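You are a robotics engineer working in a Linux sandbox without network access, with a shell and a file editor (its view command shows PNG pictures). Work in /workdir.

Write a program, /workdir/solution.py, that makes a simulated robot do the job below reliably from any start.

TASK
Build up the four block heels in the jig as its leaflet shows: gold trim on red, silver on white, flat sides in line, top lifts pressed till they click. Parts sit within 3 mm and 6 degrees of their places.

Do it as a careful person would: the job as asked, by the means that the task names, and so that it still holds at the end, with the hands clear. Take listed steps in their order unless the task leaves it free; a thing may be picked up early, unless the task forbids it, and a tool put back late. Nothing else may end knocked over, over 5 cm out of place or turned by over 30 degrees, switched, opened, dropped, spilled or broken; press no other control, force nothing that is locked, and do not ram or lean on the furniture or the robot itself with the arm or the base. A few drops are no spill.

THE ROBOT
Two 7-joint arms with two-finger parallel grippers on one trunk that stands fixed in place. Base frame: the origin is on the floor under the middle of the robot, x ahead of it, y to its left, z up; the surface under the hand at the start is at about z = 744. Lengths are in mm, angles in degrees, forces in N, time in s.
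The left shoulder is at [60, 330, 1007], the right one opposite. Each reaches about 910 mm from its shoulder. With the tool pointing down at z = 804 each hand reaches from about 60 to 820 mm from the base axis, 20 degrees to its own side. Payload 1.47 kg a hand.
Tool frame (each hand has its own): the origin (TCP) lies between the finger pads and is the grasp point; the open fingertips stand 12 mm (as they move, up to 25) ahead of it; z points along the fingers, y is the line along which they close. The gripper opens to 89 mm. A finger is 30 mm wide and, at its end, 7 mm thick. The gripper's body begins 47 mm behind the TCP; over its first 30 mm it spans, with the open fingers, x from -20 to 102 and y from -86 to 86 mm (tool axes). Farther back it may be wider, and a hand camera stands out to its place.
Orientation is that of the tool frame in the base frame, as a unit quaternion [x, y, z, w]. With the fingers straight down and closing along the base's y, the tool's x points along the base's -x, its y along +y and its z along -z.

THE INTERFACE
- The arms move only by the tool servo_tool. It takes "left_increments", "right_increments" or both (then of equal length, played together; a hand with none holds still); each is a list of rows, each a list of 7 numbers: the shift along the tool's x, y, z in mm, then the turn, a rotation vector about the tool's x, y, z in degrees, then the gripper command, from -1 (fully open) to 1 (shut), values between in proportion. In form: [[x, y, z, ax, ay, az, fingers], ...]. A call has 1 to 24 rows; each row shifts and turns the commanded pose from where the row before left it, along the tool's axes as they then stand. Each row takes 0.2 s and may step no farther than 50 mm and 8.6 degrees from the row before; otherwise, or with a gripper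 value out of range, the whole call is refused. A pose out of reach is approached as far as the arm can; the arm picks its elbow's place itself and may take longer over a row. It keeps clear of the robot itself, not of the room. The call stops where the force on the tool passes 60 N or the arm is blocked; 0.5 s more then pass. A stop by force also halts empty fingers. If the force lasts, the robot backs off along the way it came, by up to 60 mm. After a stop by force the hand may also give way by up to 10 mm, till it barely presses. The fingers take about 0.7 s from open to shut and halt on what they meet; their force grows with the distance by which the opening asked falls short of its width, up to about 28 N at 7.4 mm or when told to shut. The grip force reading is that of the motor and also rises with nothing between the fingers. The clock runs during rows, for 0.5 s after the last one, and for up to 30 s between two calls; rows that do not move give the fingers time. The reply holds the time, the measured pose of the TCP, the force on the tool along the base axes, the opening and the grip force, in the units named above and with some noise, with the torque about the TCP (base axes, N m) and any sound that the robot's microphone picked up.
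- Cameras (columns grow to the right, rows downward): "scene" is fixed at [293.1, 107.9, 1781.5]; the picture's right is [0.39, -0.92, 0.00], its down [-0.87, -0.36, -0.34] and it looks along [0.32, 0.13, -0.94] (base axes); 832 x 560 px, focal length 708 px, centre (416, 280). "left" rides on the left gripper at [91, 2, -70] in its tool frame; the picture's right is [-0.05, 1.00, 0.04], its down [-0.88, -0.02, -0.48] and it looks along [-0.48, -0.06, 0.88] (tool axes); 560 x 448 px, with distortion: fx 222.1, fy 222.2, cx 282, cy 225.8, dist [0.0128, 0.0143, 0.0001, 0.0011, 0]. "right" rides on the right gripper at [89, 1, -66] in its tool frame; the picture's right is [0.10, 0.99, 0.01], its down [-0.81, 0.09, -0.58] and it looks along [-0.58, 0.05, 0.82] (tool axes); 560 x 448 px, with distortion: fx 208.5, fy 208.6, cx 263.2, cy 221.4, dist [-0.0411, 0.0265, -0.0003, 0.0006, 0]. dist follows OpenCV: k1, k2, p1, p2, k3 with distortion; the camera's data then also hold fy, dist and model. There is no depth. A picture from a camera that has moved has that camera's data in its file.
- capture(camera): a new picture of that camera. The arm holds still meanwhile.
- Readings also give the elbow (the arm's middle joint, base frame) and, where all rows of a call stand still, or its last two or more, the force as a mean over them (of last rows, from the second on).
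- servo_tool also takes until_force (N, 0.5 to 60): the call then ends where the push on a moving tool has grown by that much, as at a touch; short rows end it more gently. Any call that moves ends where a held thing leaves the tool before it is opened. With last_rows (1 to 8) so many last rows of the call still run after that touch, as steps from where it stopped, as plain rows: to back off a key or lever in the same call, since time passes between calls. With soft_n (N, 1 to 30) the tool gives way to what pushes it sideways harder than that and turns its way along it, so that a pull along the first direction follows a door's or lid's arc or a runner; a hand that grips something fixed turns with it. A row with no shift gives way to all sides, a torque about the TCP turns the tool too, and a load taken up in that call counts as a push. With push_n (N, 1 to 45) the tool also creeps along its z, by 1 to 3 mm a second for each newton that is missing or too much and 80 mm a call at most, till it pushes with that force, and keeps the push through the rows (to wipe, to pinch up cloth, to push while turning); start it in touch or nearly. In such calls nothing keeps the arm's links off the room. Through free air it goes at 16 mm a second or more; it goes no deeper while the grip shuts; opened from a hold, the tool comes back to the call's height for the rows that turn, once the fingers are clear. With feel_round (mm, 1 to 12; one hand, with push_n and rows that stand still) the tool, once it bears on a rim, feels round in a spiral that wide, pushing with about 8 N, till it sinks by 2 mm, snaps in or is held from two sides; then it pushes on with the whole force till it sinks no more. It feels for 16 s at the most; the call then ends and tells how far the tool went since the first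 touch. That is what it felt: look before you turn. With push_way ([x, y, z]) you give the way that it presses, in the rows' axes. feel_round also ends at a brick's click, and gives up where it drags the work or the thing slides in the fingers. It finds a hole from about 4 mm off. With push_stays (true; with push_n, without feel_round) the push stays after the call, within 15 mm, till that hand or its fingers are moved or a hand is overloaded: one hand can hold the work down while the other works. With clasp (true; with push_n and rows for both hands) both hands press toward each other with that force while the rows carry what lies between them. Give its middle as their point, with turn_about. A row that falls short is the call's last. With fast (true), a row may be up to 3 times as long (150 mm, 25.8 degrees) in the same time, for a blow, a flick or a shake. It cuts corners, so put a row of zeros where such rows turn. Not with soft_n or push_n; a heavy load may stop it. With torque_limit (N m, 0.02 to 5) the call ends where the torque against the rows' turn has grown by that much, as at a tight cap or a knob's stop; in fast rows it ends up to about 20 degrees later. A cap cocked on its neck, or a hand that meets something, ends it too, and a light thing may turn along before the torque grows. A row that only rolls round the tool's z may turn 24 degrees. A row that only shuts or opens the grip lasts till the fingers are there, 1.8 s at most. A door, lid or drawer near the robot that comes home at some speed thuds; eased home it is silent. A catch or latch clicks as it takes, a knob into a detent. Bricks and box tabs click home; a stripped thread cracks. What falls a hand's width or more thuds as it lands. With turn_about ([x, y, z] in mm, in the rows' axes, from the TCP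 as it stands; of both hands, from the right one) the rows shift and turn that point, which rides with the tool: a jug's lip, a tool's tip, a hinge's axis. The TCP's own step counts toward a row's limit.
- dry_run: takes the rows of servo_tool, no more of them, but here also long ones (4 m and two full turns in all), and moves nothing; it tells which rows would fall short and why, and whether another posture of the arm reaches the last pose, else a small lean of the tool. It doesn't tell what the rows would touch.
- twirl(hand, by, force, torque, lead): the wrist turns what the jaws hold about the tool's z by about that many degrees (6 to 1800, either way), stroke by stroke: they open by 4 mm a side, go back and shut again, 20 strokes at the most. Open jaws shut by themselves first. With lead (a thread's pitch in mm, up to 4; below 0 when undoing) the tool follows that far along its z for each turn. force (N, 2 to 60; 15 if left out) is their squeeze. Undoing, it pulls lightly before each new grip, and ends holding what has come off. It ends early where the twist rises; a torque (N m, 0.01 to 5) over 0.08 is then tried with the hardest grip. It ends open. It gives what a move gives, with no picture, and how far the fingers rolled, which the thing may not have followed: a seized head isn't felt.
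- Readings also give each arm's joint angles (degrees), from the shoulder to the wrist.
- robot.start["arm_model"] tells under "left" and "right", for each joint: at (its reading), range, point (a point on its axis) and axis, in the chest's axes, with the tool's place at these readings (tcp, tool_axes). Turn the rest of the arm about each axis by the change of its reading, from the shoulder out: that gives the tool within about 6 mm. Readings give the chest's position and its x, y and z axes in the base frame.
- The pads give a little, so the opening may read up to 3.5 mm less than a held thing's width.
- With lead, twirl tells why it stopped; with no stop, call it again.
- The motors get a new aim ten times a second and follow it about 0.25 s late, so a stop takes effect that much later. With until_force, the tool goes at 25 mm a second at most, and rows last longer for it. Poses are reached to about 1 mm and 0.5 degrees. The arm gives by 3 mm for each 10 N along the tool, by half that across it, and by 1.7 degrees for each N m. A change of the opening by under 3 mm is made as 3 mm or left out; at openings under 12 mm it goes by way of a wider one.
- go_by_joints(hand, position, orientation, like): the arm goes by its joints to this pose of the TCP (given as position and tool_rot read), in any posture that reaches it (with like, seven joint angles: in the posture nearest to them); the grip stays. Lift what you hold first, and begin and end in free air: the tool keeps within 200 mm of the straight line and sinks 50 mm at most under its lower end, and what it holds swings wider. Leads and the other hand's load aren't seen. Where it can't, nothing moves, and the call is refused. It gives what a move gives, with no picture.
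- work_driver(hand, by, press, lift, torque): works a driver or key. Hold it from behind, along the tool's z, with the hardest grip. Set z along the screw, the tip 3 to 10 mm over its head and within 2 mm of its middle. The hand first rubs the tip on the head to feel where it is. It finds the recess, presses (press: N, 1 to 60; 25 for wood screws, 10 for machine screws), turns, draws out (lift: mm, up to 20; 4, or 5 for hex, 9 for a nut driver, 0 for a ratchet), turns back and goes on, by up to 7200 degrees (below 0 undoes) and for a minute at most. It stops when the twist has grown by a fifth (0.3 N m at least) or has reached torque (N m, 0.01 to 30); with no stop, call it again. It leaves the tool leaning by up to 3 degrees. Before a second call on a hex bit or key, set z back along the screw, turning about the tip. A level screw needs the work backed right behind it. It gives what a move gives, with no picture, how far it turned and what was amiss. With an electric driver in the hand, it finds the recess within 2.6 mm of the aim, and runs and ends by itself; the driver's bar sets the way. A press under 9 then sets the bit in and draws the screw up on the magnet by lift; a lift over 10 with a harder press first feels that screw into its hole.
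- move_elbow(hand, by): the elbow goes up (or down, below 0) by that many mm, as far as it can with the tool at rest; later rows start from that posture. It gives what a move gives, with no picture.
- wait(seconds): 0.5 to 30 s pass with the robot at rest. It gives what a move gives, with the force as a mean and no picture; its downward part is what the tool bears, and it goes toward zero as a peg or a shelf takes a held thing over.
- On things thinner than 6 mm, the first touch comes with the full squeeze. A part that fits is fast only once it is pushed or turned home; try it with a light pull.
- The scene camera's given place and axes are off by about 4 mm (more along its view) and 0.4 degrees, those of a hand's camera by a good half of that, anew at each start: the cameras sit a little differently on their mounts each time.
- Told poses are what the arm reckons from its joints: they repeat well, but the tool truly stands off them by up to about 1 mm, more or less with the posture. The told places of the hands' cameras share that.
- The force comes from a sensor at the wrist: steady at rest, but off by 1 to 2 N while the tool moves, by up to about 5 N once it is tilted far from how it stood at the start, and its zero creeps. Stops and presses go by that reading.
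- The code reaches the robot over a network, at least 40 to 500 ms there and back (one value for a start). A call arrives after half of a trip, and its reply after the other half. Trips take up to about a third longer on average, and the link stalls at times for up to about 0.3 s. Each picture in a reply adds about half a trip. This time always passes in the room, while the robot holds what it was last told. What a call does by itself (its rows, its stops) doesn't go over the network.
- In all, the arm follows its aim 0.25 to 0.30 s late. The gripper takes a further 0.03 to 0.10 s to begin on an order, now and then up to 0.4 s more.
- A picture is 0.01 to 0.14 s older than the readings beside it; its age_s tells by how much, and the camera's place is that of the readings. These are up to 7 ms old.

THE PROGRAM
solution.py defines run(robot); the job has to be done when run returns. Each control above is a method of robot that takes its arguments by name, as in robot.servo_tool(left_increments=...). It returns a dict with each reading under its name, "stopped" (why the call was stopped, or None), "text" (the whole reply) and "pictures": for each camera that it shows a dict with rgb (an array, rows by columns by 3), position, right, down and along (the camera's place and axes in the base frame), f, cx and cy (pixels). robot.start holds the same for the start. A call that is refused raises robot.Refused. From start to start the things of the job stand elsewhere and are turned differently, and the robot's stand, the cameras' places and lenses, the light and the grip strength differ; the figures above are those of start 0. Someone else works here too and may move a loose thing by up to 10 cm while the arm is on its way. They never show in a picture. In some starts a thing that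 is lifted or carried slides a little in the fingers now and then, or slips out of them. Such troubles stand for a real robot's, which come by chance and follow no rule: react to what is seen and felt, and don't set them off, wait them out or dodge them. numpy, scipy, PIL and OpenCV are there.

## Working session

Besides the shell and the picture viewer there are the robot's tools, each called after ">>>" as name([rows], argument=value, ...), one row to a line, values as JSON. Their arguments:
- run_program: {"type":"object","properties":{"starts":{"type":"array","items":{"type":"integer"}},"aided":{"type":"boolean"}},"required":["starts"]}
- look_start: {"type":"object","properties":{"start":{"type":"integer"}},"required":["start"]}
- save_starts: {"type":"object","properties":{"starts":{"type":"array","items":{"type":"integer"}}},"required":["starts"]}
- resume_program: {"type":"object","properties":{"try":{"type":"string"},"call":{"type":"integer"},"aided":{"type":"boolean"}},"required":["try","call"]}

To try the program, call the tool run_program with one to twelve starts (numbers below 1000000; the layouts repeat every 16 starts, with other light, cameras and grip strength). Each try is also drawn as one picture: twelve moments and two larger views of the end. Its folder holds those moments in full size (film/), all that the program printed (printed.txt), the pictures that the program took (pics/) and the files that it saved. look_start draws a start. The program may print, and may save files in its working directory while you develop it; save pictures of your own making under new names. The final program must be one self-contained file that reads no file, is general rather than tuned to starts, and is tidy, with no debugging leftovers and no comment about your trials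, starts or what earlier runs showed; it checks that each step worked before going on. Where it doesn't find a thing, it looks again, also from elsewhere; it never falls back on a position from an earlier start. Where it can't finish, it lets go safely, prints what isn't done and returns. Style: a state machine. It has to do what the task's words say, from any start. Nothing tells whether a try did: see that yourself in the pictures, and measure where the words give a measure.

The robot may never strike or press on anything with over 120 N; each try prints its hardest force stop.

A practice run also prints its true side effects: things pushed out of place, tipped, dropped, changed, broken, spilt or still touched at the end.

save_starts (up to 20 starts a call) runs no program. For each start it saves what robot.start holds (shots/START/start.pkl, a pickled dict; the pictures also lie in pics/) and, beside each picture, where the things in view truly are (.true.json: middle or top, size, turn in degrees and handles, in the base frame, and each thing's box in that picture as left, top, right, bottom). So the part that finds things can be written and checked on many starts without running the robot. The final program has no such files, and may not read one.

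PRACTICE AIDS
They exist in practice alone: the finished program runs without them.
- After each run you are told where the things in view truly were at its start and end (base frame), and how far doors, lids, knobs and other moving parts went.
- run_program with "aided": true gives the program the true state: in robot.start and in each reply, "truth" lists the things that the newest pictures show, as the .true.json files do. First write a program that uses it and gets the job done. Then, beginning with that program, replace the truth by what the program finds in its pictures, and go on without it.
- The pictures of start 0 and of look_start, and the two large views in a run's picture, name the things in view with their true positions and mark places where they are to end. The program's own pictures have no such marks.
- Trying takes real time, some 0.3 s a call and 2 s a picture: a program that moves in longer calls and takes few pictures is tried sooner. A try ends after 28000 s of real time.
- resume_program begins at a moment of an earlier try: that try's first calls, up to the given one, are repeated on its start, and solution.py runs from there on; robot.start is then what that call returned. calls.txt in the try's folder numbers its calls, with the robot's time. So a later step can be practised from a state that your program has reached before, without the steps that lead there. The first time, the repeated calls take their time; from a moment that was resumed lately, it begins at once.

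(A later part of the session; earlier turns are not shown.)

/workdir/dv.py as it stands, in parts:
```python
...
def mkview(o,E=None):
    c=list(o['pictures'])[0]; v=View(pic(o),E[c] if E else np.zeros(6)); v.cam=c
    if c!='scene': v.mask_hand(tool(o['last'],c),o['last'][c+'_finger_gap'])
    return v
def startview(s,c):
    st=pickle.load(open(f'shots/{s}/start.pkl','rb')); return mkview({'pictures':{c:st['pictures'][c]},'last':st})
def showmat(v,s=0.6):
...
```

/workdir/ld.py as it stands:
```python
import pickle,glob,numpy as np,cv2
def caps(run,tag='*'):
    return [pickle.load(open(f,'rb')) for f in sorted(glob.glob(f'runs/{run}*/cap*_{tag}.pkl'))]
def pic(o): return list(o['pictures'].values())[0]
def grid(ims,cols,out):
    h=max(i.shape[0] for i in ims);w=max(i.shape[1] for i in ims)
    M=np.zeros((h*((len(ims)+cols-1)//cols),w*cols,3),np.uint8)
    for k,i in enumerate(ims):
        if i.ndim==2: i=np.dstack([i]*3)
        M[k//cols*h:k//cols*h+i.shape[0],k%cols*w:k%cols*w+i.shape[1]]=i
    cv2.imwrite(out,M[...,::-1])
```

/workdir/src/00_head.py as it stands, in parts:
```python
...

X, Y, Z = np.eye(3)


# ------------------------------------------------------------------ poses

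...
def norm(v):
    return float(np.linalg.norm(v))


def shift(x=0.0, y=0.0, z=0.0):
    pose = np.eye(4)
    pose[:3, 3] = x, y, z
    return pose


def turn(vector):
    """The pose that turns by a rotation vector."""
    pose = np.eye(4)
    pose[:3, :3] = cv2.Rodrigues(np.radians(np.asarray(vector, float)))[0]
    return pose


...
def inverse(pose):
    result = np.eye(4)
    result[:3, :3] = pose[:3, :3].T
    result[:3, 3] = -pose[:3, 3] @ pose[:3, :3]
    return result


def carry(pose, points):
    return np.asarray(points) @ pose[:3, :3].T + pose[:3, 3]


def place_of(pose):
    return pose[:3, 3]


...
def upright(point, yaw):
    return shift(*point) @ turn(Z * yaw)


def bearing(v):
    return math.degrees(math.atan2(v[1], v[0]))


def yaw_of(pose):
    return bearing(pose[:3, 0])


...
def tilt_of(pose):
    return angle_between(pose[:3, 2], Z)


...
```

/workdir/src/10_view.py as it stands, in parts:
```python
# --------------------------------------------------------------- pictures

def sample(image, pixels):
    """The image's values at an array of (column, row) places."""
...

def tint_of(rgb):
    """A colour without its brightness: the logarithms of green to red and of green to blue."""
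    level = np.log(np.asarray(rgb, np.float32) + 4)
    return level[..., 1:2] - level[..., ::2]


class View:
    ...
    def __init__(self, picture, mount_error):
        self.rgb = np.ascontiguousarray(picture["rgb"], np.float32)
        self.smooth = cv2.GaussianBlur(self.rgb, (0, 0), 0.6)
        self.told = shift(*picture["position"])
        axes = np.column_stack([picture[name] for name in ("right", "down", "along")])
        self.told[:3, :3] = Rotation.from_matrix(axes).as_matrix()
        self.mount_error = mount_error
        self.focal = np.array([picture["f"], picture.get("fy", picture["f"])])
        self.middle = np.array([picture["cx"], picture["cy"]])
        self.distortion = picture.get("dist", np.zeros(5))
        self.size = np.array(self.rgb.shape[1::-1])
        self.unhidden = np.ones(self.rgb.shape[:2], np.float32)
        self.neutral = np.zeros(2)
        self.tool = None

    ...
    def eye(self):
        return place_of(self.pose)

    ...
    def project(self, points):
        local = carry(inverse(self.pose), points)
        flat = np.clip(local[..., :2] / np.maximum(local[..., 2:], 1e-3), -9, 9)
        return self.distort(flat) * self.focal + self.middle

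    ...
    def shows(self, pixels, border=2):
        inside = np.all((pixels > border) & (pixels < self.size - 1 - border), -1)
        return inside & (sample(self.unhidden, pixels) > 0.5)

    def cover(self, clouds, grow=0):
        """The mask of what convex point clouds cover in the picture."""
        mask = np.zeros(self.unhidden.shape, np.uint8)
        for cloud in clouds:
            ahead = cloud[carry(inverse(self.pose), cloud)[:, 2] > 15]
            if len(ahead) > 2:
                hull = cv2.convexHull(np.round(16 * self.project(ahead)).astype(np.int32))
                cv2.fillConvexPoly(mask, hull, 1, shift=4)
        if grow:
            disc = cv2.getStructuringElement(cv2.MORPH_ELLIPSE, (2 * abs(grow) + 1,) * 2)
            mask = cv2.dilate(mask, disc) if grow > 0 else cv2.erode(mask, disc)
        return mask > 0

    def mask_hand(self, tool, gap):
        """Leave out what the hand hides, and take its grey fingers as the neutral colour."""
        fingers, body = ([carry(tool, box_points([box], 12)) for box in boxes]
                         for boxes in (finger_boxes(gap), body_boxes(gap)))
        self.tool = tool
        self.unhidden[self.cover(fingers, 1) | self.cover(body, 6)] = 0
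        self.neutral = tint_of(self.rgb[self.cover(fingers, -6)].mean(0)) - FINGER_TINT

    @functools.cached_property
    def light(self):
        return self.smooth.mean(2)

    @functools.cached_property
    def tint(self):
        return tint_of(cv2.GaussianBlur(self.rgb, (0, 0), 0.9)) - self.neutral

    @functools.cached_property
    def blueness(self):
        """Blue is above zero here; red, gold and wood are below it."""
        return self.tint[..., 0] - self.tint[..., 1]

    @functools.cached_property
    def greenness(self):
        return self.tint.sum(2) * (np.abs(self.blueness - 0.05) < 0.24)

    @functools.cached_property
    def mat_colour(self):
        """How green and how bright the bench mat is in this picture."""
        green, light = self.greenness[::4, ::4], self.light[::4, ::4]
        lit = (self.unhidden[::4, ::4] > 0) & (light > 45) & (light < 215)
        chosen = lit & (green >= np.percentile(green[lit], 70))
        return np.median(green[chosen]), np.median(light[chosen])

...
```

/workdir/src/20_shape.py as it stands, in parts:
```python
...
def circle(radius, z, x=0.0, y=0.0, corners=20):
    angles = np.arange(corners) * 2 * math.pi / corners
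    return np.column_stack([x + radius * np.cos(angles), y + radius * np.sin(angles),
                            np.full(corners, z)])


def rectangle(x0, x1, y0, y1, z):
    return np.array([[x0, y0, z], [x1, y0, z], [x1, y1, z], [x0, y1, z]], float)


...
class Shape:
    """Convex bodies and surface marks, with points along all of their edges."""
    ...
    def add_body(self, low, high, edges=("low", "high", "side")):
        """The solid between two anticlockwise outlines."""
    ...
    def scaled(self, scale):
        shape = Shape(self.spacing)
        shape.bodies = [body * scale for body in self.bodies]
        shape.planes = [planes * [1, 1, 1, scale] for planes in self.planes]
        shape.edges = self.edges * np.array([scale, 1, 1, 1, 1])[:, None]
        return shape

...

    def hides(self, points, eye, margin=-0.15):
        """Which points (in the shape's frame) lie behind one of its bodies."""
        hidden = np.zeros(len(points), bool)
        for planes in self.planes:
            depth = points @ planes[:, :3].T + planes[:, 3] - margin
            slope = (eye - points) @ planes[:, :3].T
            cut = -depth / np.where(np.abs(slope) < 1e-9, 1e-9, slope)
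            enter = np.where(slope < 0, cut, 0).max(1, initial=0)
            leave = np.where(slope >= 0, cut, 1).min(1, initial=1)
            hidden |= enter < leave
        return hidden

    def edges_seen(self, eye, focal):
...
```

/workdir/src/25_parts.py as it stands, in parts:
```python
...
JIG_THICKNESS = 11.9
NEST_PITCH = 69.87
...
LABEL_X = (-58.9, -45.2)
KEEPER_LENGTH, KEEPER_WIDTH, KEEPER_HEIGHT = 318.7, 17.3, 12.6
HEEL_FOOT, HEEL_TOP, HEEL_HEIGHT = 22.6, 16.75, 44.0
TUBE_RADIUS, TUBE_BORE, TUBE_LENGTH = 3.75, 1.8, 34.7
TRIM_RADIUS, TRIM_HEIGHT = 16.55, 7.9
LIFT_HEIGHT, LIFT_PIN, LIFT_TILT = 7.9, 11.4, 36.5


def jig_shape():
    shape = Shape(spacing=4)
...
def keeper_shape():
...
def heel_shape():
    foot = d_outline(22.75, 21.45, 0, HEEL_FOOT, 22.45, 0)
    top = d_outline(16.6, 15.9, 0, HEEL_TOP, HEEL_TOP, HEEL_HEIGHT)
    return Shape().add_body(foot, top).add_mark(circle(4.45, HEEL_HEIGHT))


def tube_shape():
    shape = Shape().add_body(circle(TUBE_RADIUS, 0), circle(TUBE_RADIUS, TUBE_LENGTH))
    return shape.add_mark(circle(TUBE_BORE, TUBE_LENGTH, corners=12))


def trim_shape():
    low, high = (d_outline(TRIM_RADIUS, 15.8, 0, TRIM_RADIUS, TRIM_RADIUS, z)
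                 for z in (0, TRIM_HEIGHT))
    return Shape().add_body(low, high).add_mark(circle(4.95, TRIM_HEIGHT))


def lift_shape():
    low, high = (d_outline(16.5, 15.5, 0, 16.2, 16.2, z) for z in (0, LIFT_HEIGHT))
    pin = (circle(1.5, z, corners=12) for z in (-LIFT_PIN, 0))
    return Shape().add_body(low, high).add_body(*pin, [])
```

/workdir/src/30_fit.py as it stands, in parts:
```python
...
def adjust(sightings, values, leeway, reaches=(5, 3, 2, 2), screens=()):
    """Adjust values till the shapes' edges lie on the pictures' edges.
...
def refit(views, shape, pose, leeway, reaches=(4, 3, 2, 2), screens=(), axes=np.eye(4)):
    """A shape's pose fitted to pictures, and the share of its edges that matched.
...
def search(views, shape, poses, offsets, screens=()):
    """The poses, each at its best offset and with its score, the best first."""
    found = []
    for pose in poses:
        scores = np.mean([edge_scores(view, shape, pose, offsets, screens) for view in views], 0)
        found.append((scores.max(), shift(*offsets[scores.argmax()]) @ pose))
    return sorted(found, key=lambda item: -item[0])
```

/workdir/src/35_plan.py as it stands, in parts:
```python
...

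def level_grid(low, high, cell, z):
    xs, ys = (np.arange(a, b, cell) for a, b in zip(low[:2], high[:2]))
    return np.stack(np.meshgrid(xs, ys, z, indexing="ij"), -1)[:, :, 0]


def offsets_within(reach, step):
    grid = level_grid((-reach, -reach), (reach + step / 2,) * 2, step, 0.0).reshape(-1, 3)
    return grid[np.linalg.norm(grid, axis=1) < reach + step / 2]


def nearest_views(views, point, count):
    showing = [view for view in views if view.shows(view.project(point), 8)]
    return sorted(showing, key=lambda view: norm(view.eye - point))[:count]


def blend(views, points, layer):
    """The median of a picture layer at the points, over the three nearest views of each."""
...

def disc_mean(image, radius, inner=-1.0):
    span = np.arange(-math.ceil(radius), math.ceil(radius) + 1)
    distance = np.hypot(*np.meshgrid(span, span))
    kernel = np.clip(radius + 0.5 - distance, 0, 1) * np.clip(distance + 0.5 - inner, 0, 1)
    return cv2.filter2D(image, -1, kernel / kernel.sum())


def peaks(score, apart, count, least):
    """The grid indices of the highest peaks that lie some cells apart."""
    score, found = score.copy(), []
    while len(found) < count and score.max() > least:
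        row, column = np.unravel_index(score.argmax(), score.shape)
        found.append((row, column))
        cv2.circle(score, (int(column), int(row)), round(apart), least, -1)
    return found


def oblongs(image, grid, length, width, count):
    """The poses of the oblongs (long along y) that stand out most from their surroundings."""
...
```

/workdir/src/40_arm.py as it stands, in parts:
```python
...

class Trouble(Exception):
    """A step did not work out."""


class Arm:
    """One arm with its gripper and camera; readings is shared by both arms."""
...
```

View /workdir/v/a.png

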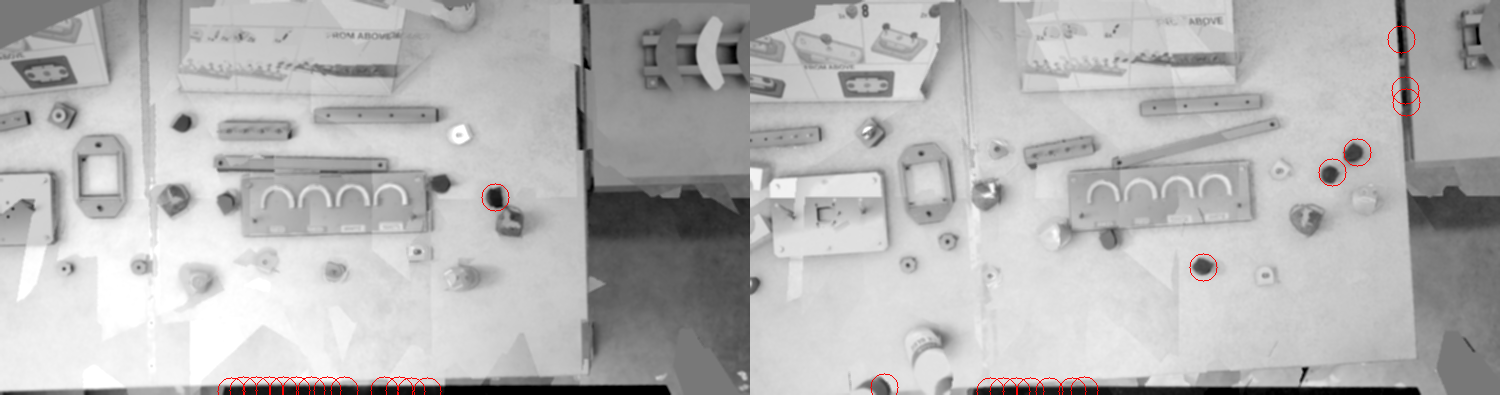

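```bash
cd /workdir && python3 - <<'EOF'
import pickle,numpy as np
for s in range(16):
    st=pickle.load(open(f'shots/{s}/start.pkl','rb')); print(s,np.round(st['pictures']['scene']['position']),end='; ')
s=open('src/25_parts.py').read()
s=s.replace("LIFT_HEIGHT, LIFT_PIN, LIFT_TILT = 7.9, 11.4, 36.5\n","""LIFT_HEIGHT, LIFT_PIN, LIFT_TILT = 7.9, 11.4, 36.5
TUBE_RACK, LIFT_RACK = (31.4, 126.7, 19.1), (26.0, 223.5, 17.5)
TUBE_PITCH, TUBE_OVER_BENCH, TUBE_OVER_HEEL = 31.1, 39.3, 7.0
""")
s+='''

def rack_shape(width, length, height):
    low, high = (rectangle(-width / 2, width / 2, -length / 2, length / 2, z) for z in (0, height))
    return Shape(spacing=4).add_body(low, high, ["high"])


SHAPES = {"jig": jig_shape(), "tube rack": rack_shape(*TUBE_RACK),
          "lift rack": rack_shape(*LIFT_RACK), "heel": heel_shape(), "keeper": keeper_shape(),
          "tube": tube_shape(), "trim": trim_shape(), "lift": lift_shape()}
HEIGHTS = {"heel": HEEL_HEIGHT, "keeper": KEEPER_HEIGHT, "tube": TUBE_LENGTH,
           "trim": TRIM_HEIGHT, "lift": LIFT_HEIGHT}


class Thing:
    """A part or a fixture, where it was last seen."""

    def __init__(self, kind, scale, pose, colour=None):
        self.kind, self.pose, self.colour = kind, pose, colour
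        self.shape = SHAPES[kind].scaled(scale)

    @property
    def place(self):
        return place_of(self.pose)

    @property
    def body(self):
        return self.shape, self.pose
'''
open('src/25_parts.py','w').write(s)
s=open('src/20_shape.py').read()
s=s.replace('''    def hides(self, points, eye, margin=-0.15):
        """Which points (in the shape's frame) lie behind one of its bodies."""
        hidden = np.zeros(len(points), bool)
        for planes in self.planes:
            depth = points @ planes[:, :3].T + planes[:, 3] - margin
            slope = (eye - points) @ planes[:, :3].T
            cut = -depth / np.where(np.abs(slope) < 1e-9, 1e-9, slope)
            enter = np.where(slope < 0, cut, 0).max(1, initial=0)
            leave = np.where(slope >= 0, cut, 1).min(1, initial=1)
            hidden |= enter < leave
        return hidden
''','''    def exits(self, starts, ends, margin=0.0):
        """At what share of its length each line leaves the shape; 0 where it misses it."""
        shares = np.zeros(len(starts))
        for planes in self.planes:
            depth = starts @ planes[:, :3].T + planes[:, 3] - margin
            slope = (ends - starts) @ planes[:, :3].T
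            slope[np.abs(slope) < 1e-9] = 1e-9
            enter = np.where(slope < 0, -depth / slope, 0).max(1, initial=0)
            leave = np.where(slope > 0, -depth / slope, 1).min(1, initial=1)
            shares = np.maximum(shares, leave * (enter < leave))
        return shares

    def hides(self, points, eye, margin=-0.15):
        return self.exits(points, eye, margin) > 0
''')
open('src/20_shape.py','w').write(s)
s=open('src/35_plan.py').read()
i=s.index("def disc_mean"); j=s.index("def peaks")
s=s[:i]+'''def ring(image, radius):
    """Twelve values from a ring round each cell, the lowest first."""
    steps = np.round(circle(radius, 0, corners=12)[:, :2]).astype(int)
    return np.sort([np.roll(image, step, (0, 1)) for step in steps], 0)


'''+s[j:]
s=s.replace('''def level_grid(''','''BENCH_LOW, BENCH_HIGH = np.array([180, -640]), np.array([1000, 920])
ROUGH_LEVEL, TALLEST = 744.0, 250


def level_grid(''',1)
s+='''

def cells_of(points):
    """The indices of points in a map of the bench with cells of a millimetre."""
    cells = np.clip(np.round(points[..., :2]), BENCH_LOW, BENCH_HIGH - 1) - BENCH_LOW
    return tuple(np.moveaxis(cells.astype(int), -1, 0))


def heights_of(things, level):
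    """A map of how high the things stand above the bench."""
    heights = np.zeros(BENCH_HIGH - BENCH_LOW, np.uint8)
    for thing in things:
        corners = carry(thing.pose, thing.shape.corners)
        feet = level_grid(np.floor(corners.min(0)), corners.max(0), 1, level).reshape(-1, 3)
        tops = thing.shape.exits(*(carry(inverse(thing.pose), feet + Z * z) for z in (0, TALLEST)))
        heights[cells_of(feet)] = np.maximum(heights[cells_of(feet)], np.round(tops * TALLEST))
    return heights


class Relief:
    """What stands on the bench, for telling how much room the hand has."""

    MARGINS = np.array([-1, 0, 1, 2, 3, 5, 8, 12, 18, 26, 36])

    def __init__(self, heights, level):
        self.level = level
        layers = itertools.accumulate(np.diff(self.MARGINS[1:]), grown, initial=heights)
        self.layers = np.stack(list(layers), -1)

    def room(self, points):
        """How far a cloud of points is from anything as high as they are; -1 if inside it."""
        free = self.layers[cells_of(points)] < points[..., 2:] - self.level
        return self.MARGINS[free.all(-2).sum(-1)]
'''
open('src/35_plan.py','w').write(s)
s=open('src/10_view.py').read()
s=s.replace('''        if grow:
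            disc = cv2.getStructuringElement(cv2.MORPH_ELLIPSE, (2 * abs(grow) + 1,) * 2)
            mask = cv2.dilate(mask, disc) if grow > 0 else cv2.erode(mask, disc)
        return mask > 0
''','''        return grown(mask, grow) > 0
''').replace("def cover(self, clouds, grow=0)","def cover(self, clouds, grow)")
s=s.replace('''def tint_of(''','''def grown(image, cells):
    """The image with its high places widened, or narrowed if cells is below zero."""
    disc = cv2.getStructuringElement(cv2.MORPH_ELLIPSE, (2 * abs(int(cells)) + 1,) * 2)
    return cv2.dilate(image, disc) if cells > 0 else cv2.erode(image, disc)


def tint_of(''',1)
s=s.replace('''    @functools.cached_property
    def mat(self):''','''    @functools.cached_property
    def shade(self):
        """The logarithm of the brightness against the mat's."""
        return np.log((self.light + 8) / self.mat_colour[1])

    @functools.cached_property
    def blackness(self):
        """High where it is darker and less green than the mat."""
        return -np.maximum(self.shade, -0.8) - 0.7 * np.clip(self.greenness / self.mat_colour[0], 0, 1)

    @functools.cached_property
    def mat(self):''')
open('src/10_view.py','w').write(s)
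EOF
cat > src/37_bench.py <<'EOF'


# ------------------------------------------------------ what is on the bench

SURE_SCORE, SURE_SHARE = 0.34, 0.66
TRIM_FOR = {"red": "gold", "white": "silver"}


def tints_at(views, points):
    """The median tint at some points in each view that shows them without glare."""
    tints = [np.zeros(2)]
    for view in views:
        pixels = view.project(points)
        usable = view.shows(pixels) & (sample(view.smooth, pixels).min(1) < 235)
        if usable.sum() > 2:
            tints.append(np.median(sample(view.tint, pixels[usable]), 0))
    return np.array(tints)


class Bench:
    """What the robot knows of the jig, the parts and the other things."""

    def __init__(self):
        self.scale, self.level = 1.0, ROUGH_LEVEL
        self.jig, self.labels, self.things = None, [], []
        self.top = np.ones(BENCH_HIGH - BENCH_LOW, np.uint8)
        self.clutter = self.top * TALLEST

    def relief(self, without=None):
        things = [thing for thing in self.things if thing is not without]
        return Relief(np.maximum(self.clutter, heights_of(things, self.level)), self.level)

    def screens(self, thing):
        """The bodies that may hide some of a thing."""
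        span = np.abs(thing.shape.corners).max()
        return [other.body for other in self.things if other is not thing and norm(
            other.place - thing.place) < span + np.abs(other.shape.corners).max() + 50]

    def nest(self, number):
        return self.jig.pose @ shift(y=(1.5 - number) * NEST_PITCH * self.scale)

    def set_jig(self, values):
        self.scale, self.level = values[4], values[2] - JIG_THICKNESS * values[4]
        self.jig = Thing("jig", self.scale, upright(values[:3], values[3]))
        self.things = [self.jig]

    def find_jig(self, views):
        grid = level_grid(BENCH_LOW, BENCH_HIGH, 4, self.level + JIG_THICKNESS / 2)
        grey = blend(views, grid, lambda view: (1 - view.mat) * (np.abs(view.blueness) < 0.35))
        offsets = np.vstack([offsets_within(15, 2.5) + Z * z for z in range(-20, 25, 4)])
        found = []
        for plate, scale in itertools.product(oblongs(grey, grid, 350, 110, 2),
                                              np.arange(0.9, 1.16, 0.05)):
            near = nearest_views(views, place_of(plate), 3)
            poses = [plate @ turn(Z * yaw) @ shift(6) for yaw in (-2, 0, 2, 178, 180, 182)]
            if len(near) > 1:
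                score, pose = search(near, SHAPES["jig"].scaled(scale), poses, offsets)[0]
                found.append((score, [*place_of(pose), yaw_of(pose), scale]))
        if not found or max(found)[0] < 0.28:
            raise Trouble("the jig is not in sight")
        self.set_jig(max(found)[1])

    def calibrate(self, views, mount_errors):
        """Fit the jig's place and size together with how the cameras sit on their mounts."""
        def sightings(values):
            self.set_jig(values)
            for error, part in zip(mount_errors, values[5:].reshape(-1, 6)):
                error[:] = part
            return [(view, *self.jig.body) for view in views]

        adjust(sightings, [*self.jig.place, yaw_of(self.jig.pose), self.scale,
                           *np.ravel(mount_errors)],
               [6, 6, 12, 1, 0.03] + [2, 2, 3, 0.25, 0.25, 0.25] * 2, (7, 5, 4, 3, 2, 2))

    def read_labels(self, views):
        """The labels of the red nests are red."""
        rim = [(x, y, 0) for x in np.linspace(LABEL_X[0] + 2, LABEL_X[1] - 2, 4) for y in (-18, 18)]
        redness = [-tints_at(views, carry(self.nest(number), np.array(rim) * self.scale))[:, 0].min()
                   for number in range(4)]
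        self.labels = ["red" if red > np.median(redness) else "white" for red in redness]

    def map_clutter(self, views):
        """Map the other things: the room is free wherever the mat is seen through it."""
        grid = level_grid(BENCH_LOW + 1.5, BENCH_HIGH, 4, self.level)
        heights = np.full(grid.shape[:2], TALLEST, np.uint8)
        for height in (0, 6, 12, 18, 25, 32, 40, 50, 60, 75, 90, 110, 130, 150, 175, 200, 225):
            points, shown, bare = grid[heights == TALLEST] + Z * height, 0, 0
            for view in views:
                pixels = view.project(points)
                shown = shown + view.shows(pixels)
                bare = bare + (view.shows(pixels) & (sample(view.mat, pixels) > 0.5))
            heights[heights == TALLEST] = np.where(bare >= np.where(shown > 3, 2, 1), height, TALLEST)
        heights = np.kron(heights, np.ones((4, 4), np.uint8))
        self.top = np.zeros_like(heights)
        outline = cv2.convexHull(cv2.findNonZero(grown(np.uint8(heights == 0), -8)))
        cv2.fillConvexPoly(self.top, outline, 1)
        heights[(self.top == 0) | (grown(heights_of(self.things, self.level), 5) > 0)] = 0
        heights = grown(grown(heights, -9), 11)
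        tall = grown(grown(np.uint8(heights > 100), -6), 26)
        self.clutter = np.maximum(heights, tall * TALLEST)

    def find_oblong(self, kind, views, layer):
        """The best match of a long thing among the oblongs of its colour."""
        shape = SHAPES[kind].scaled(self.scale)
        width, length, height = np.ptp(shape.corners, axis=0)
        grid = level_grid(BENCH_LOW, BENCH_HIGH, 4, self.level + height)
        image = blend(views, grid, lambda view: np.float32(layer(view))) * self.top[cells_of(grid)]
        matches = [self.match(kind, views, [pose @ upright(-Z * height, yaw) for yaw in range(-2, 3)], 8)
                   for pose in oblongs(image, grid, length, width, 3)]
        return [match for match in matches if match]

    def match(self, kind, views, poses, reach):
        """The score and the thing that fit the pictures best near some poses, if any does."""
        thing = Thing(kind, self.scale, poses[0])
        views, screens = nearest_views(views, thing.place, 3), self.screens(thing)
        if len(views) < 2:
            return None
        rocking = 3 if kind == "lift" else 0.1
        fits = [refit(views, thing.shape, pose, (3, 3, 0.5, rocking, rocking, 10), (3, 2, 2), screens)
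                for _, pose in search(views, thing.shape, poses, offsets_within(reach, 1.5))[:6]]
        fits = [pose for pose, share in fits if share > SURE_SHARE]
        for score, thing.pose in search(views, thing.shape, fits, np.zeros((1, 3)), screens)[:1]:
            thing.colour = self.colour_of(thing, views)
            return (score, thing) if score > SURE_SCORE else None

    def colour_of(self, thing, views):
        if thing.kind == "heel":
            flank = carry(thing.pose, circle(HEEL_TOP * self.scale, HEEL_HEIGHT / 4))
            return "red" if tints_at(views, flank)[:, 0].min() < -0.45 else "white"
        if thing.kind == "trim":
            face = carry(thing.pose, circle(11, TRIM_HEIGHT) * self.scale)
            return "gold" if tints_at(views, face)[:, 1].max() > 0.25 else "silver"
        return None

    def rests(self, kind):
        """The ways in which a part lies at the origin, grouped by the height of its top."""
        if kind != "lift":
            return [(HEIGHTS[kind], [np.eye(4)])]
        tilted = [shift(z=9.5 * self.scale) @ turn(LIFT_TILT * carry(turn(Z * way), Y))
                  for way in (180, 93, -93, 45, -45, 0)]
        return [(15.0, tilted), (LIFT_RACK[2] + LIFT_HEIGHT, [shift(z=LIFT_RACK[2] * self.scale)])]

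    def find_round(self, kind, views):
        """The matches of a heel or a trim plate at dark holes, or of a lift at black spots."""
        matches = []
        for height, rests in self.rests(kind):
            grid = level_grid(BENCH_LOW, BENCH_HIGH, 2, self.level + height * self.scale)
            if kind == "lift":
                black = cv2.blur(blend(views, grid, lambda view: view.blackness), (3, 3))
                marks, reach = np.minimum(ring(black, 4)[1], black) - ring(black, 14)[7], 8
            else:
                shade = cv2.blur(blend(views, grid, lambda view: view.shade), (3, 3))
                marks, reach = ring(shade, 5.5)[1] - shade, 4
            marks *= self.top[cells_of(grid)] * (grown(self.clutter, -40)[cells_of(grid)] < TALLEST)
            for at in peaks(marks, 12, 12 if kind == "lift" else 24, 0.2):
                poses = [upright((*grid[at][:2], self.level), yaw) @ shift(*-5 * rest[:2, 2]) @ rest
                         for yaw in range(0, 360, 15) for rest in rests]
                matches.append(self.match(kind, views, poses, reach))
        return [match for match in matches if match]

    def find(self, kind, views, wanted):
        """Add the best matches of a kind that are not known yet, till so many are known."""
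        if kind == "keeper":
            matches = self.find_oblong(kind, views, lambda view: view.blueness > 0.3)
        elif "rack" in kind:
            matches = self.find_oblong(kind, views, lambda view: (view.blueness < -0.3) & (
                np.abs(view.tint[..., 0] + 0.36) < 0.24))
        else:
            matches = self.find_round(kind, views)
        for score, thing in sorted(matches, key=lambda match: -match[0]):
            thing.score = score
            taken = any(norm((other.place - thing.place)[:2]) < 22 for other in self.things
                        if other.kind in HEIGHTS)
            if not taken and len(self.all_of(kind)) < wanted:
                self.things.append(thing)
        return matches

    def all_of(self, kind):
        return [thing for thing in self.things if thing.kind == kind]
EOF
python3 - <<'EOF'
s=open('/workdir/src/40_arm.py').read()
t='''class Trouble(Exception):
    """A step did not work out."""


'''
s=s.replace(t,''); open('/workdir/src/40_arm.py','w').write(s)
s=open('/workdir/src/00_head.py').read()
s=s.replace("X, Y, Z = np.eye(3)\n\n\n","X, Y, Z = np.eye(3)\n\n\n"+t); open('/workdir/src/00_head.py','w').write(s)
EOF
cat > t.py <<'EOF'
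from dv import *
cal=pickle.load(open('dev/cal011.pkl','rb')); ims=[]
for s in range(8):
    p=cal[s]; E={'left':p[5:11],'right':p[11:]}
    V=[mkview(o,E) for o in caps(f'011_start{s}','sv')]
    tr=pickle.load(open(f'runs/011_start{s}/start.pkl','rb'))['truth']
    B=Bench(); B.set_jig(p); t0=time.time(); B.read_labels(V); B.map_clutter(V); print(s,[l[0] for l in B.labels],end=' ')
    for k,n in (('tube rack',1),('lift rack',1),('keeper',1),('heel',4),('trim',4),('lift',4)):
        m=B.find(k,V,n); print(k[:6],*[f"{sc:.2f}{(t.colour or '')[:1]}{'' if t in B.things else 'x'}"[1:] for sc,t in m],end=' | ')
    B.map_clutter(V); print(round(time.time()-t0))
    for t in tr:
        if 'tube' not in t['name'] and not any(norm((x.place-t['centre'])[:2])<4 and x.kind in t['name'] and (x.colour or '') in t['name'] for x in B.things): print('  MISSED',t)
    H=B.relief().layers[::-2,::-2,0]; im=cv2.applyColorMap((np.sqrt(H/260)*255).astype(np.uint8),cv2.COLORMAP_TURBO)[...,::-1]; im[B.top[::-2,::-2]==0]//=2
    ims.append(cv2.resize(im,None,fx=.7,fy=.7,interpolation=0))
grid(ims,3,'v/a.png')
EOF
time python3 t.py
```

```text
0 [ 293.  108. 1782.]; 1 [ 370.  133. 1795.]; 2 [ 371.  200. 1813.]; 3 [ 395.   87. 1831.]; 4 [ 352.  246. 1750.]; 5 [ 430.  181. 1819.]; 6 [ 337. -190. 1824.]; 7 [ 395.  -12. 1839.]; 8 [ 415.   24. 1780.]; 9 [ 250. -206. 1760.]; 10 [ 210.  246. 2206.]; 11 [ 244.  132. 1831.]; 12 [ 407.  -16. 1795.]; 13 [ 415.  181. 1793.]; 14 [ 482.  940. 1407.]; 15 [ 449. -340. 1831.]; 0 ['r', 'r', 'w', 'w'] tube r .58 .40x .42x | lift r .52 | keeper .65 | heel .55r .54r .57w .58w | trim .52s .47g .53g .54s | lift .55 .50 .49 .44 | 15
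1 ['r', 'r', 'w', 'w'] tube r .63 | lift r .63 | keeper .68 | heel .54r .52r .51w .59w | trim .59g .64s .59g .51s | lift .56 .52 .42 .46 | 16
2 ['r', 'r', 'w', 'w'] tube r .60 .53x .49x | lift r .53 | keeper .66 | heel .54r .56r .62w .65w | trim .65g .55g .58s .52s | lift .50 .47 .52 .36 | 15
3 ['r', 'r', 'w', 'w'] tube r .63 .46x .45x | lift r .65 | keeper .66 | heel .53r .50r .64w .58w | trim .55s .58s .56g .57g | lift .56 .50 .54 | 13
  MISSED {'name': 'top lift', 'centre': [509.0, 178.0, 752.0], 'size': [35.0, 35.0, 21.0], 'yaw': 117.0, 'tilt': 36, 'foot_top_z': [733.0, 772.0]}
4 ['r', 'r', 'w', 'w'] tube r .57 | lift r .66 | keeper .63 | heel .57r .54r .59w .53w | trim .57s .60g .61s .59g | lift .59 .61 .57 .49 | 15
5 ['r', 'r', 'w', 'w'] tube r .65 .47x .40x | lift r .51 .45x | keeper .72 .46x | heel .55r .56r .62w .64w | trim .60g .59s .66g .54s | lift .54 .57 .59 .56 | 13
6 ['r', 'r', 'w', 'w'] tube r .59 .42x .44x | lift r .63 .37x | keeper .64 | heel .58r .57r .51w .54w | trim .59g .49s .55g .58s | lift .58 .49 .45 .54 | 16
7 ['r', 'r', 'w', 'w'] tube r .56 .37x .37x | lift r .48 .37x | keeper .65 | heel .52r .54r .58w .52w | trim .53s .58g .57s .51g | lift .56 .52 .50 .50 | 15
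real	1m59.760s
user	2m6.396s
sys	0m1.044s
```

View /workdir/v/a.png

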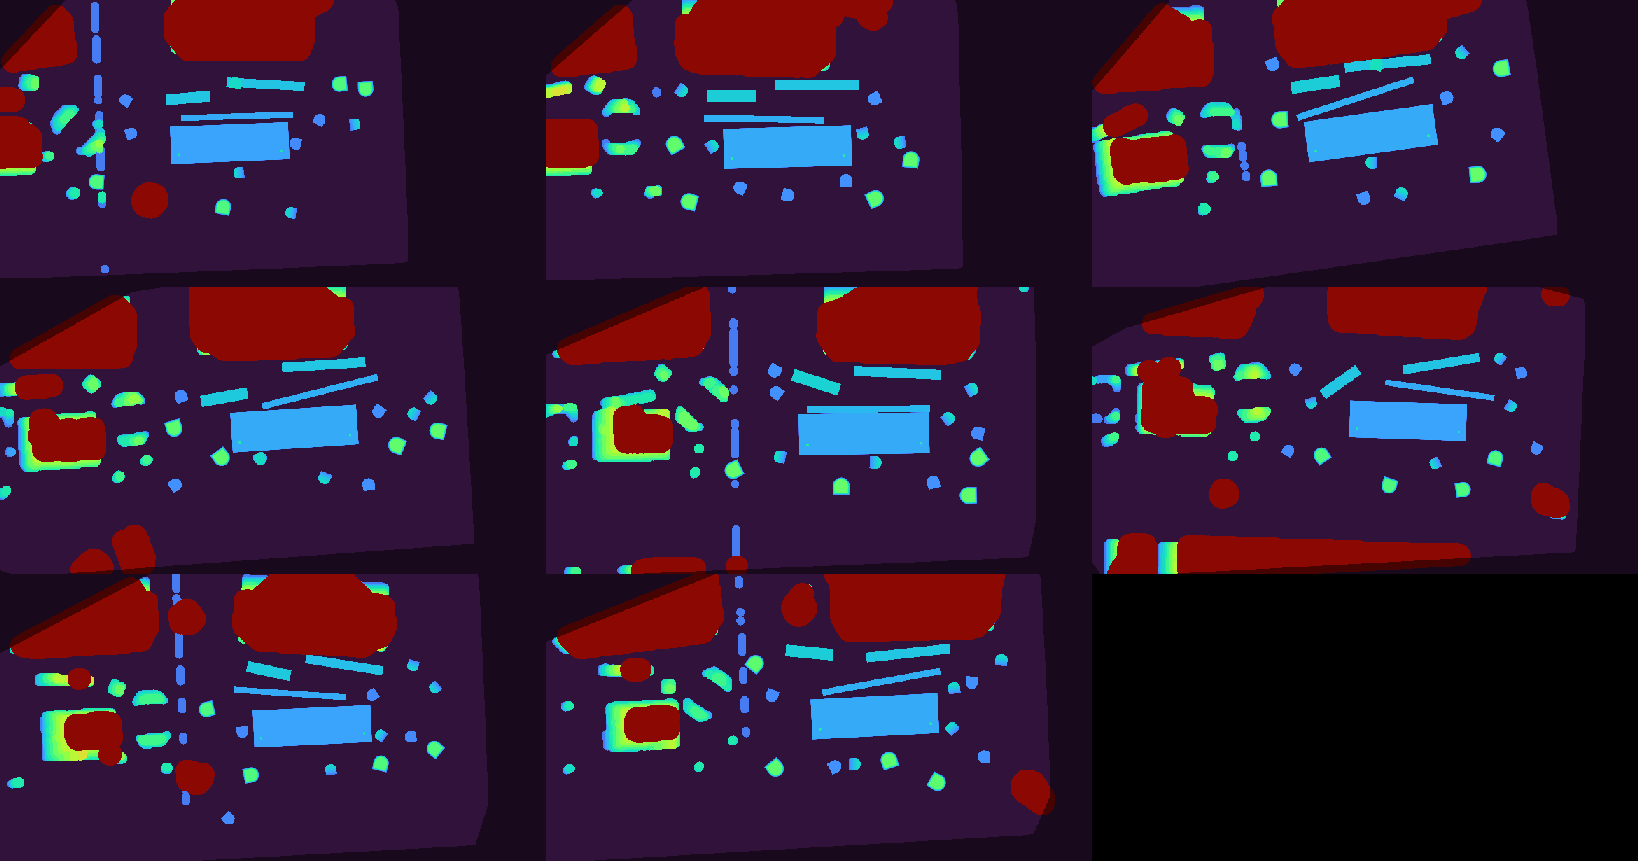

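```bash
cd /workdir && cat > t.py <<'EOF'
from dv import *
from scipy.optimize import minimize
cal=pickle.load(open('dev/cal011.pkl','rb')); ims=[]
for s in range(8):
    p=cal[s]; E={'left':p[5:11],'right':p[11:]}
    V=[mkview(o,E) for o in caps(f'011_start{s}','sv')]
    B=Bench(); B.set_jig(p); B.map_clutter(V)
    q=B.jig.pose@shift(150)
    while grown(B.clutter,-35)[cells_of(place_of(q))]<250: q=q@shift(10)
    best=[]
    for dx,yaw,lean in itertools.product(range(-40,10,4),range(-12,13,2),range(10,60,4)):
        F=q@shift(dx,0,-12)@turn(Z*yaw)@turn(Y*lean); pts=carry(F,np.stack(np.meshgrid(0,np.arange(-100,100,6),np.arange(10,120,6)),-1).reshape(-1,3))
        a=[sample(v.light,v.project(pts)) for v in (V[1],V[8] if q[1,3]<180 else V[2])]
        best.append((np.corrcoef(a)[0,1],dx,yaw,lean))
    print(s,np.array(sorted(best)[-2:]).tolist())
    if s==3:
        S=SHAPES['lift'].scaled(B.scale); vs=nearest_views(V,np.array([509,178,752.]),4)
        for way in (93,-93,60,-60,120,-120):
            P=upright([509,178,B.level],207)@shift(z=9.5*B.scale)@turn(36.5*carry(turn(Z*way),Y))
            P,sh=refit(vs,S,P,(3,3,2,10,10,10),(5,4,3,2,2),[B.jig.body]); print(way,sh,search(vs[:3],S,[P],np.zeros((1,3)))[0][0],place_of(P)-Z*B.level,tilt_of(P),bearing(-P[2,:3]))
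EOF
time python3 t.py
```

```text
0 [[0.9679311031447604, -24.0, -4.0, 30.0], [0.9725312234916075, -24.0, -2.0, 30.0]]
1 [[0.9854226211155117, -24.0, -2.0, 34.0], [0.986164147647558, -16.0, -2.0, 30.0]]
2 [[0.8844895266346869, -36.0, -2.0, 10.0], [0.887863670971707, -36.0, 0.0, 10.0]]
3 [[0.9811281840210205, -40.0, -2.0, 42.0], [0.9841343650490956, -24.0, -2.0, 34.0]]
93 0.4611106812953949 0.26558945 [508.82 178.52   6.16] 9.15475849561814 100.82250034278607
-93 0.8486149311065674 0.42944527 [508.5  178.5   10.08] 35.291748394760454 -96.17232366567669
60 0.4646773338317871 0.26300013 [509.16 179.15   6.4 ] 7.886259545039264 55.377649063550386
-60 0.841803789138794 0.4305255 [508.48 178.51  10.06] 35.287742456218815 -94.61627879287258
120 0.4850718080997467 0.26068175 [508.54 178.46   6.13] 9.765654987156843 127.35738118862449
-120 0.8581782579421997 0.4253986 [508.54 178.48  10.15] 35.19646701027859 -97.69470197391838
4 [[0.958499581119042, -40.0, -2.0, 38.0], [0.9663630311781578, -32.0, -2.0, 34.0]]
5 [[0.7674874745609972, -40.0, -10.0, 10.0], [0.7729366898993741, -40.0, -8.0, 10.0]]
6 [[0.965378961665515, -24.0, -6.0, 30.0], [0.9665647865671603, -32.0, -6.0, 34.0]]
7 [[0.9431699594243717, -24.0, -2.0, 34.0], [0.9433014741800307, -28.0, -4.0, 38.0]]
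real	0m18.994s
user	0m22.648s
sys	0m0.510s
```

```bash
cd /workdir && python3 - <<'EOF'
s=open('src/37_bench.py').read()
i=s.index("        heights = np.kron(heights"); j=s.index("    def find_oblong")
s=s[:i]+'''        return np.kron(heights, np.ones((4, 4), np.uint8))

    def map_clutter(self, views):
        """Map the bench top and the other things on it; the wide ones are leaning leaflets."""
        heights = self.carve(views)
        patches = ndimage.label(grown(grown(np.uint8(heights == 0), -8), 26))[0]
        mat = (patches == 1 + np.bincount(patches.ravel())[1:].argmax()) & (heights == 0)
        self.top = np.zeros_like(heights)
        cv2.fillConvexPoly(self.top, cv2.convexHull(cv2.findNonZero(grown(np.uint8(mat), -8))), 1)
        heights[(self.top == 0) | (grown(heights_of(self.things, self.level), 5) > 0)] = 0
        leaflets = grown(grown(np.uint8(heights > 40), -50), 75) > 0
        slopes = np.where(leaflets, 2 * np.cumsum(leaflets & (heights > 0), 0), TALLEST)
        tall = grown(grown(np.uint8((heights > 100) & ~leaflets), -6), 26)
        heights = grown(grown(np.uint8(np.minimum(heights, slopes)), -9), 11)
        self.clutter = np.maximum(heights, tall * TALLEST)

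'''+s[j:]
s=s.replace('''    def map_clutter(self, views):
        """Map the other things: the room is free wherever the mat is seen through it."""''','''    def carve(self, views):
        """A map of how high things may stand: it is free wherever the mat is seen through."""''')
s=s.replace("(grown(self.clutter, -40)[cells_of(grid)] < TALLEST)","(grown(self.clutter, -30)[cells_of(grid)] == 0)")
open('src/37_bench.py','w').write(s)
EOF
cat > t.py <<'EOF'
from dv import *
cal=pickle.load(open('dev/cal011.pkl','rb')); ims=[]
for s in (3,2,5):
    p=cal[s]; E={'left':p[5:11],'right':p[11:]}
    V=[mkview(o,E) for o in caps(f'011_start{s}','sv')]
    B=Bench(); B.set_jig(p); B.map_clutter(V)
    g=level_grid(BENCH_LOW, BENCH_HIGH, 2, B.level + 15 * B.scale)
    black = cv2.blur(blend(V, g, lambda view: view.blackness), (3, 3))
    marks=np.minimum(ring(black, 4)[1], black) - ring(black, 14)[7]
    marks *= B.top[cells_of(g)] * (grown(B.clutter, -30)[cells_of(g)] == 0)
    print([(g[a][:2].tolist(),round(float(marks[a]),2)) for a in peaks(marks,12,20,.1)])
    H=B.relief().layers[::-2,::-2,0]; im=cv2.applyColorMap((np.sqrt(H/260)*255).astype(np.uint8),cv2.COLORMAP_TURBO)[...,::-1]; im[B.top[::-2,::-2]==0]//=2
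    ims+=[cv2.resize(im,None,fx=.7,fy=.7,interpolation=0)]
grid(ims,3,'v/a.png')
EOF
time python3 t.py
```

```text
[([458.0, -6.0], 1.36), ([634.0, -262.0], 1.26), ([680.0, -312.0], 1.13), ([218.0, 636.0], 1.07), ([966.0, 530.0], 0.85), ([422.0, 888.0], 0.84), ([204.0, 444.0], 0.76), ([816.0, 846.0], 0.75), ([224.0, 504.0], 0.74), ([218.0, 662.0], 0.7), ([868.0, -42.0], 0.68), ([814.0, 548.0], 0.64), ([554.0, -234.0], 0.61), ([512.0, 176.0], 0.58), ([192.0, 628.0], 0.56), ([600.0, 400.0], 0.56), ([534.0, 264.0], 0.55), ([616.0, 440.0], 0.53), ([658.0, 334.0], 0.52), ([308.0, 510.0], 0.51)]
[([532.0, 122.0], 1.29), ([846.0, -140.0], 1.26), ([448.0, 40.0], 1.12), ([954.0, 604.0], 0.98), ([932.0, -46.0], 0.69), ([816.0, 102.0], 0.6), ([450.0, 16.0], 0.59), ([636.0, 376.0], 0.54), ([670.0, 660.0], 0.52), ([510.0, 424.0], 0.49), ([414.0, 594.0], 0.47), ([798.0, -350.0], 0.43), ([588.0, 600.0], 0.42), ([622.0, 166.0], 0.41), ([854.0, -342.0], 0.4), ([990.0, 554.0], 0.4), ([826.0, -346.0], 0.4), ([998.0, 646.0], 0.4), ([180.0, 646.0], 0.39), ([612.0, 242.0], 0.39)]
[([672.0, 296.0], 1.43), ([498.0, -60.0], 1.34), ([662.0, -274.0], 1.32), ([790.0, -240.0], 1.3), ([918.0, -136.0], 0.91), ([580.0, 844.0], 0.74), ([432.0, 56.0], 0.69), ([200.0, 364.0], 0.64), ([938.0, 604.0], 0.62), ([202.0, 340.0], 0.56), ([498.0, -246.0], 0.56), ([272.0, 838.0], 0.52), ([578.0, 458.0], 0.49), ([800.0, -180.0], 0.48), ([686.0, -222.0], 0.46), ([648.0, 890.0], 0.46), ([522.0, 506.0], 0.45), ([434.0, 92.0], 0.44), ([726.0, 78.0], 0.44), ([656.0, 510.0], 0.42)]
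real	0m6.139s
user	0m7.925s
sys	0m0.343s
```

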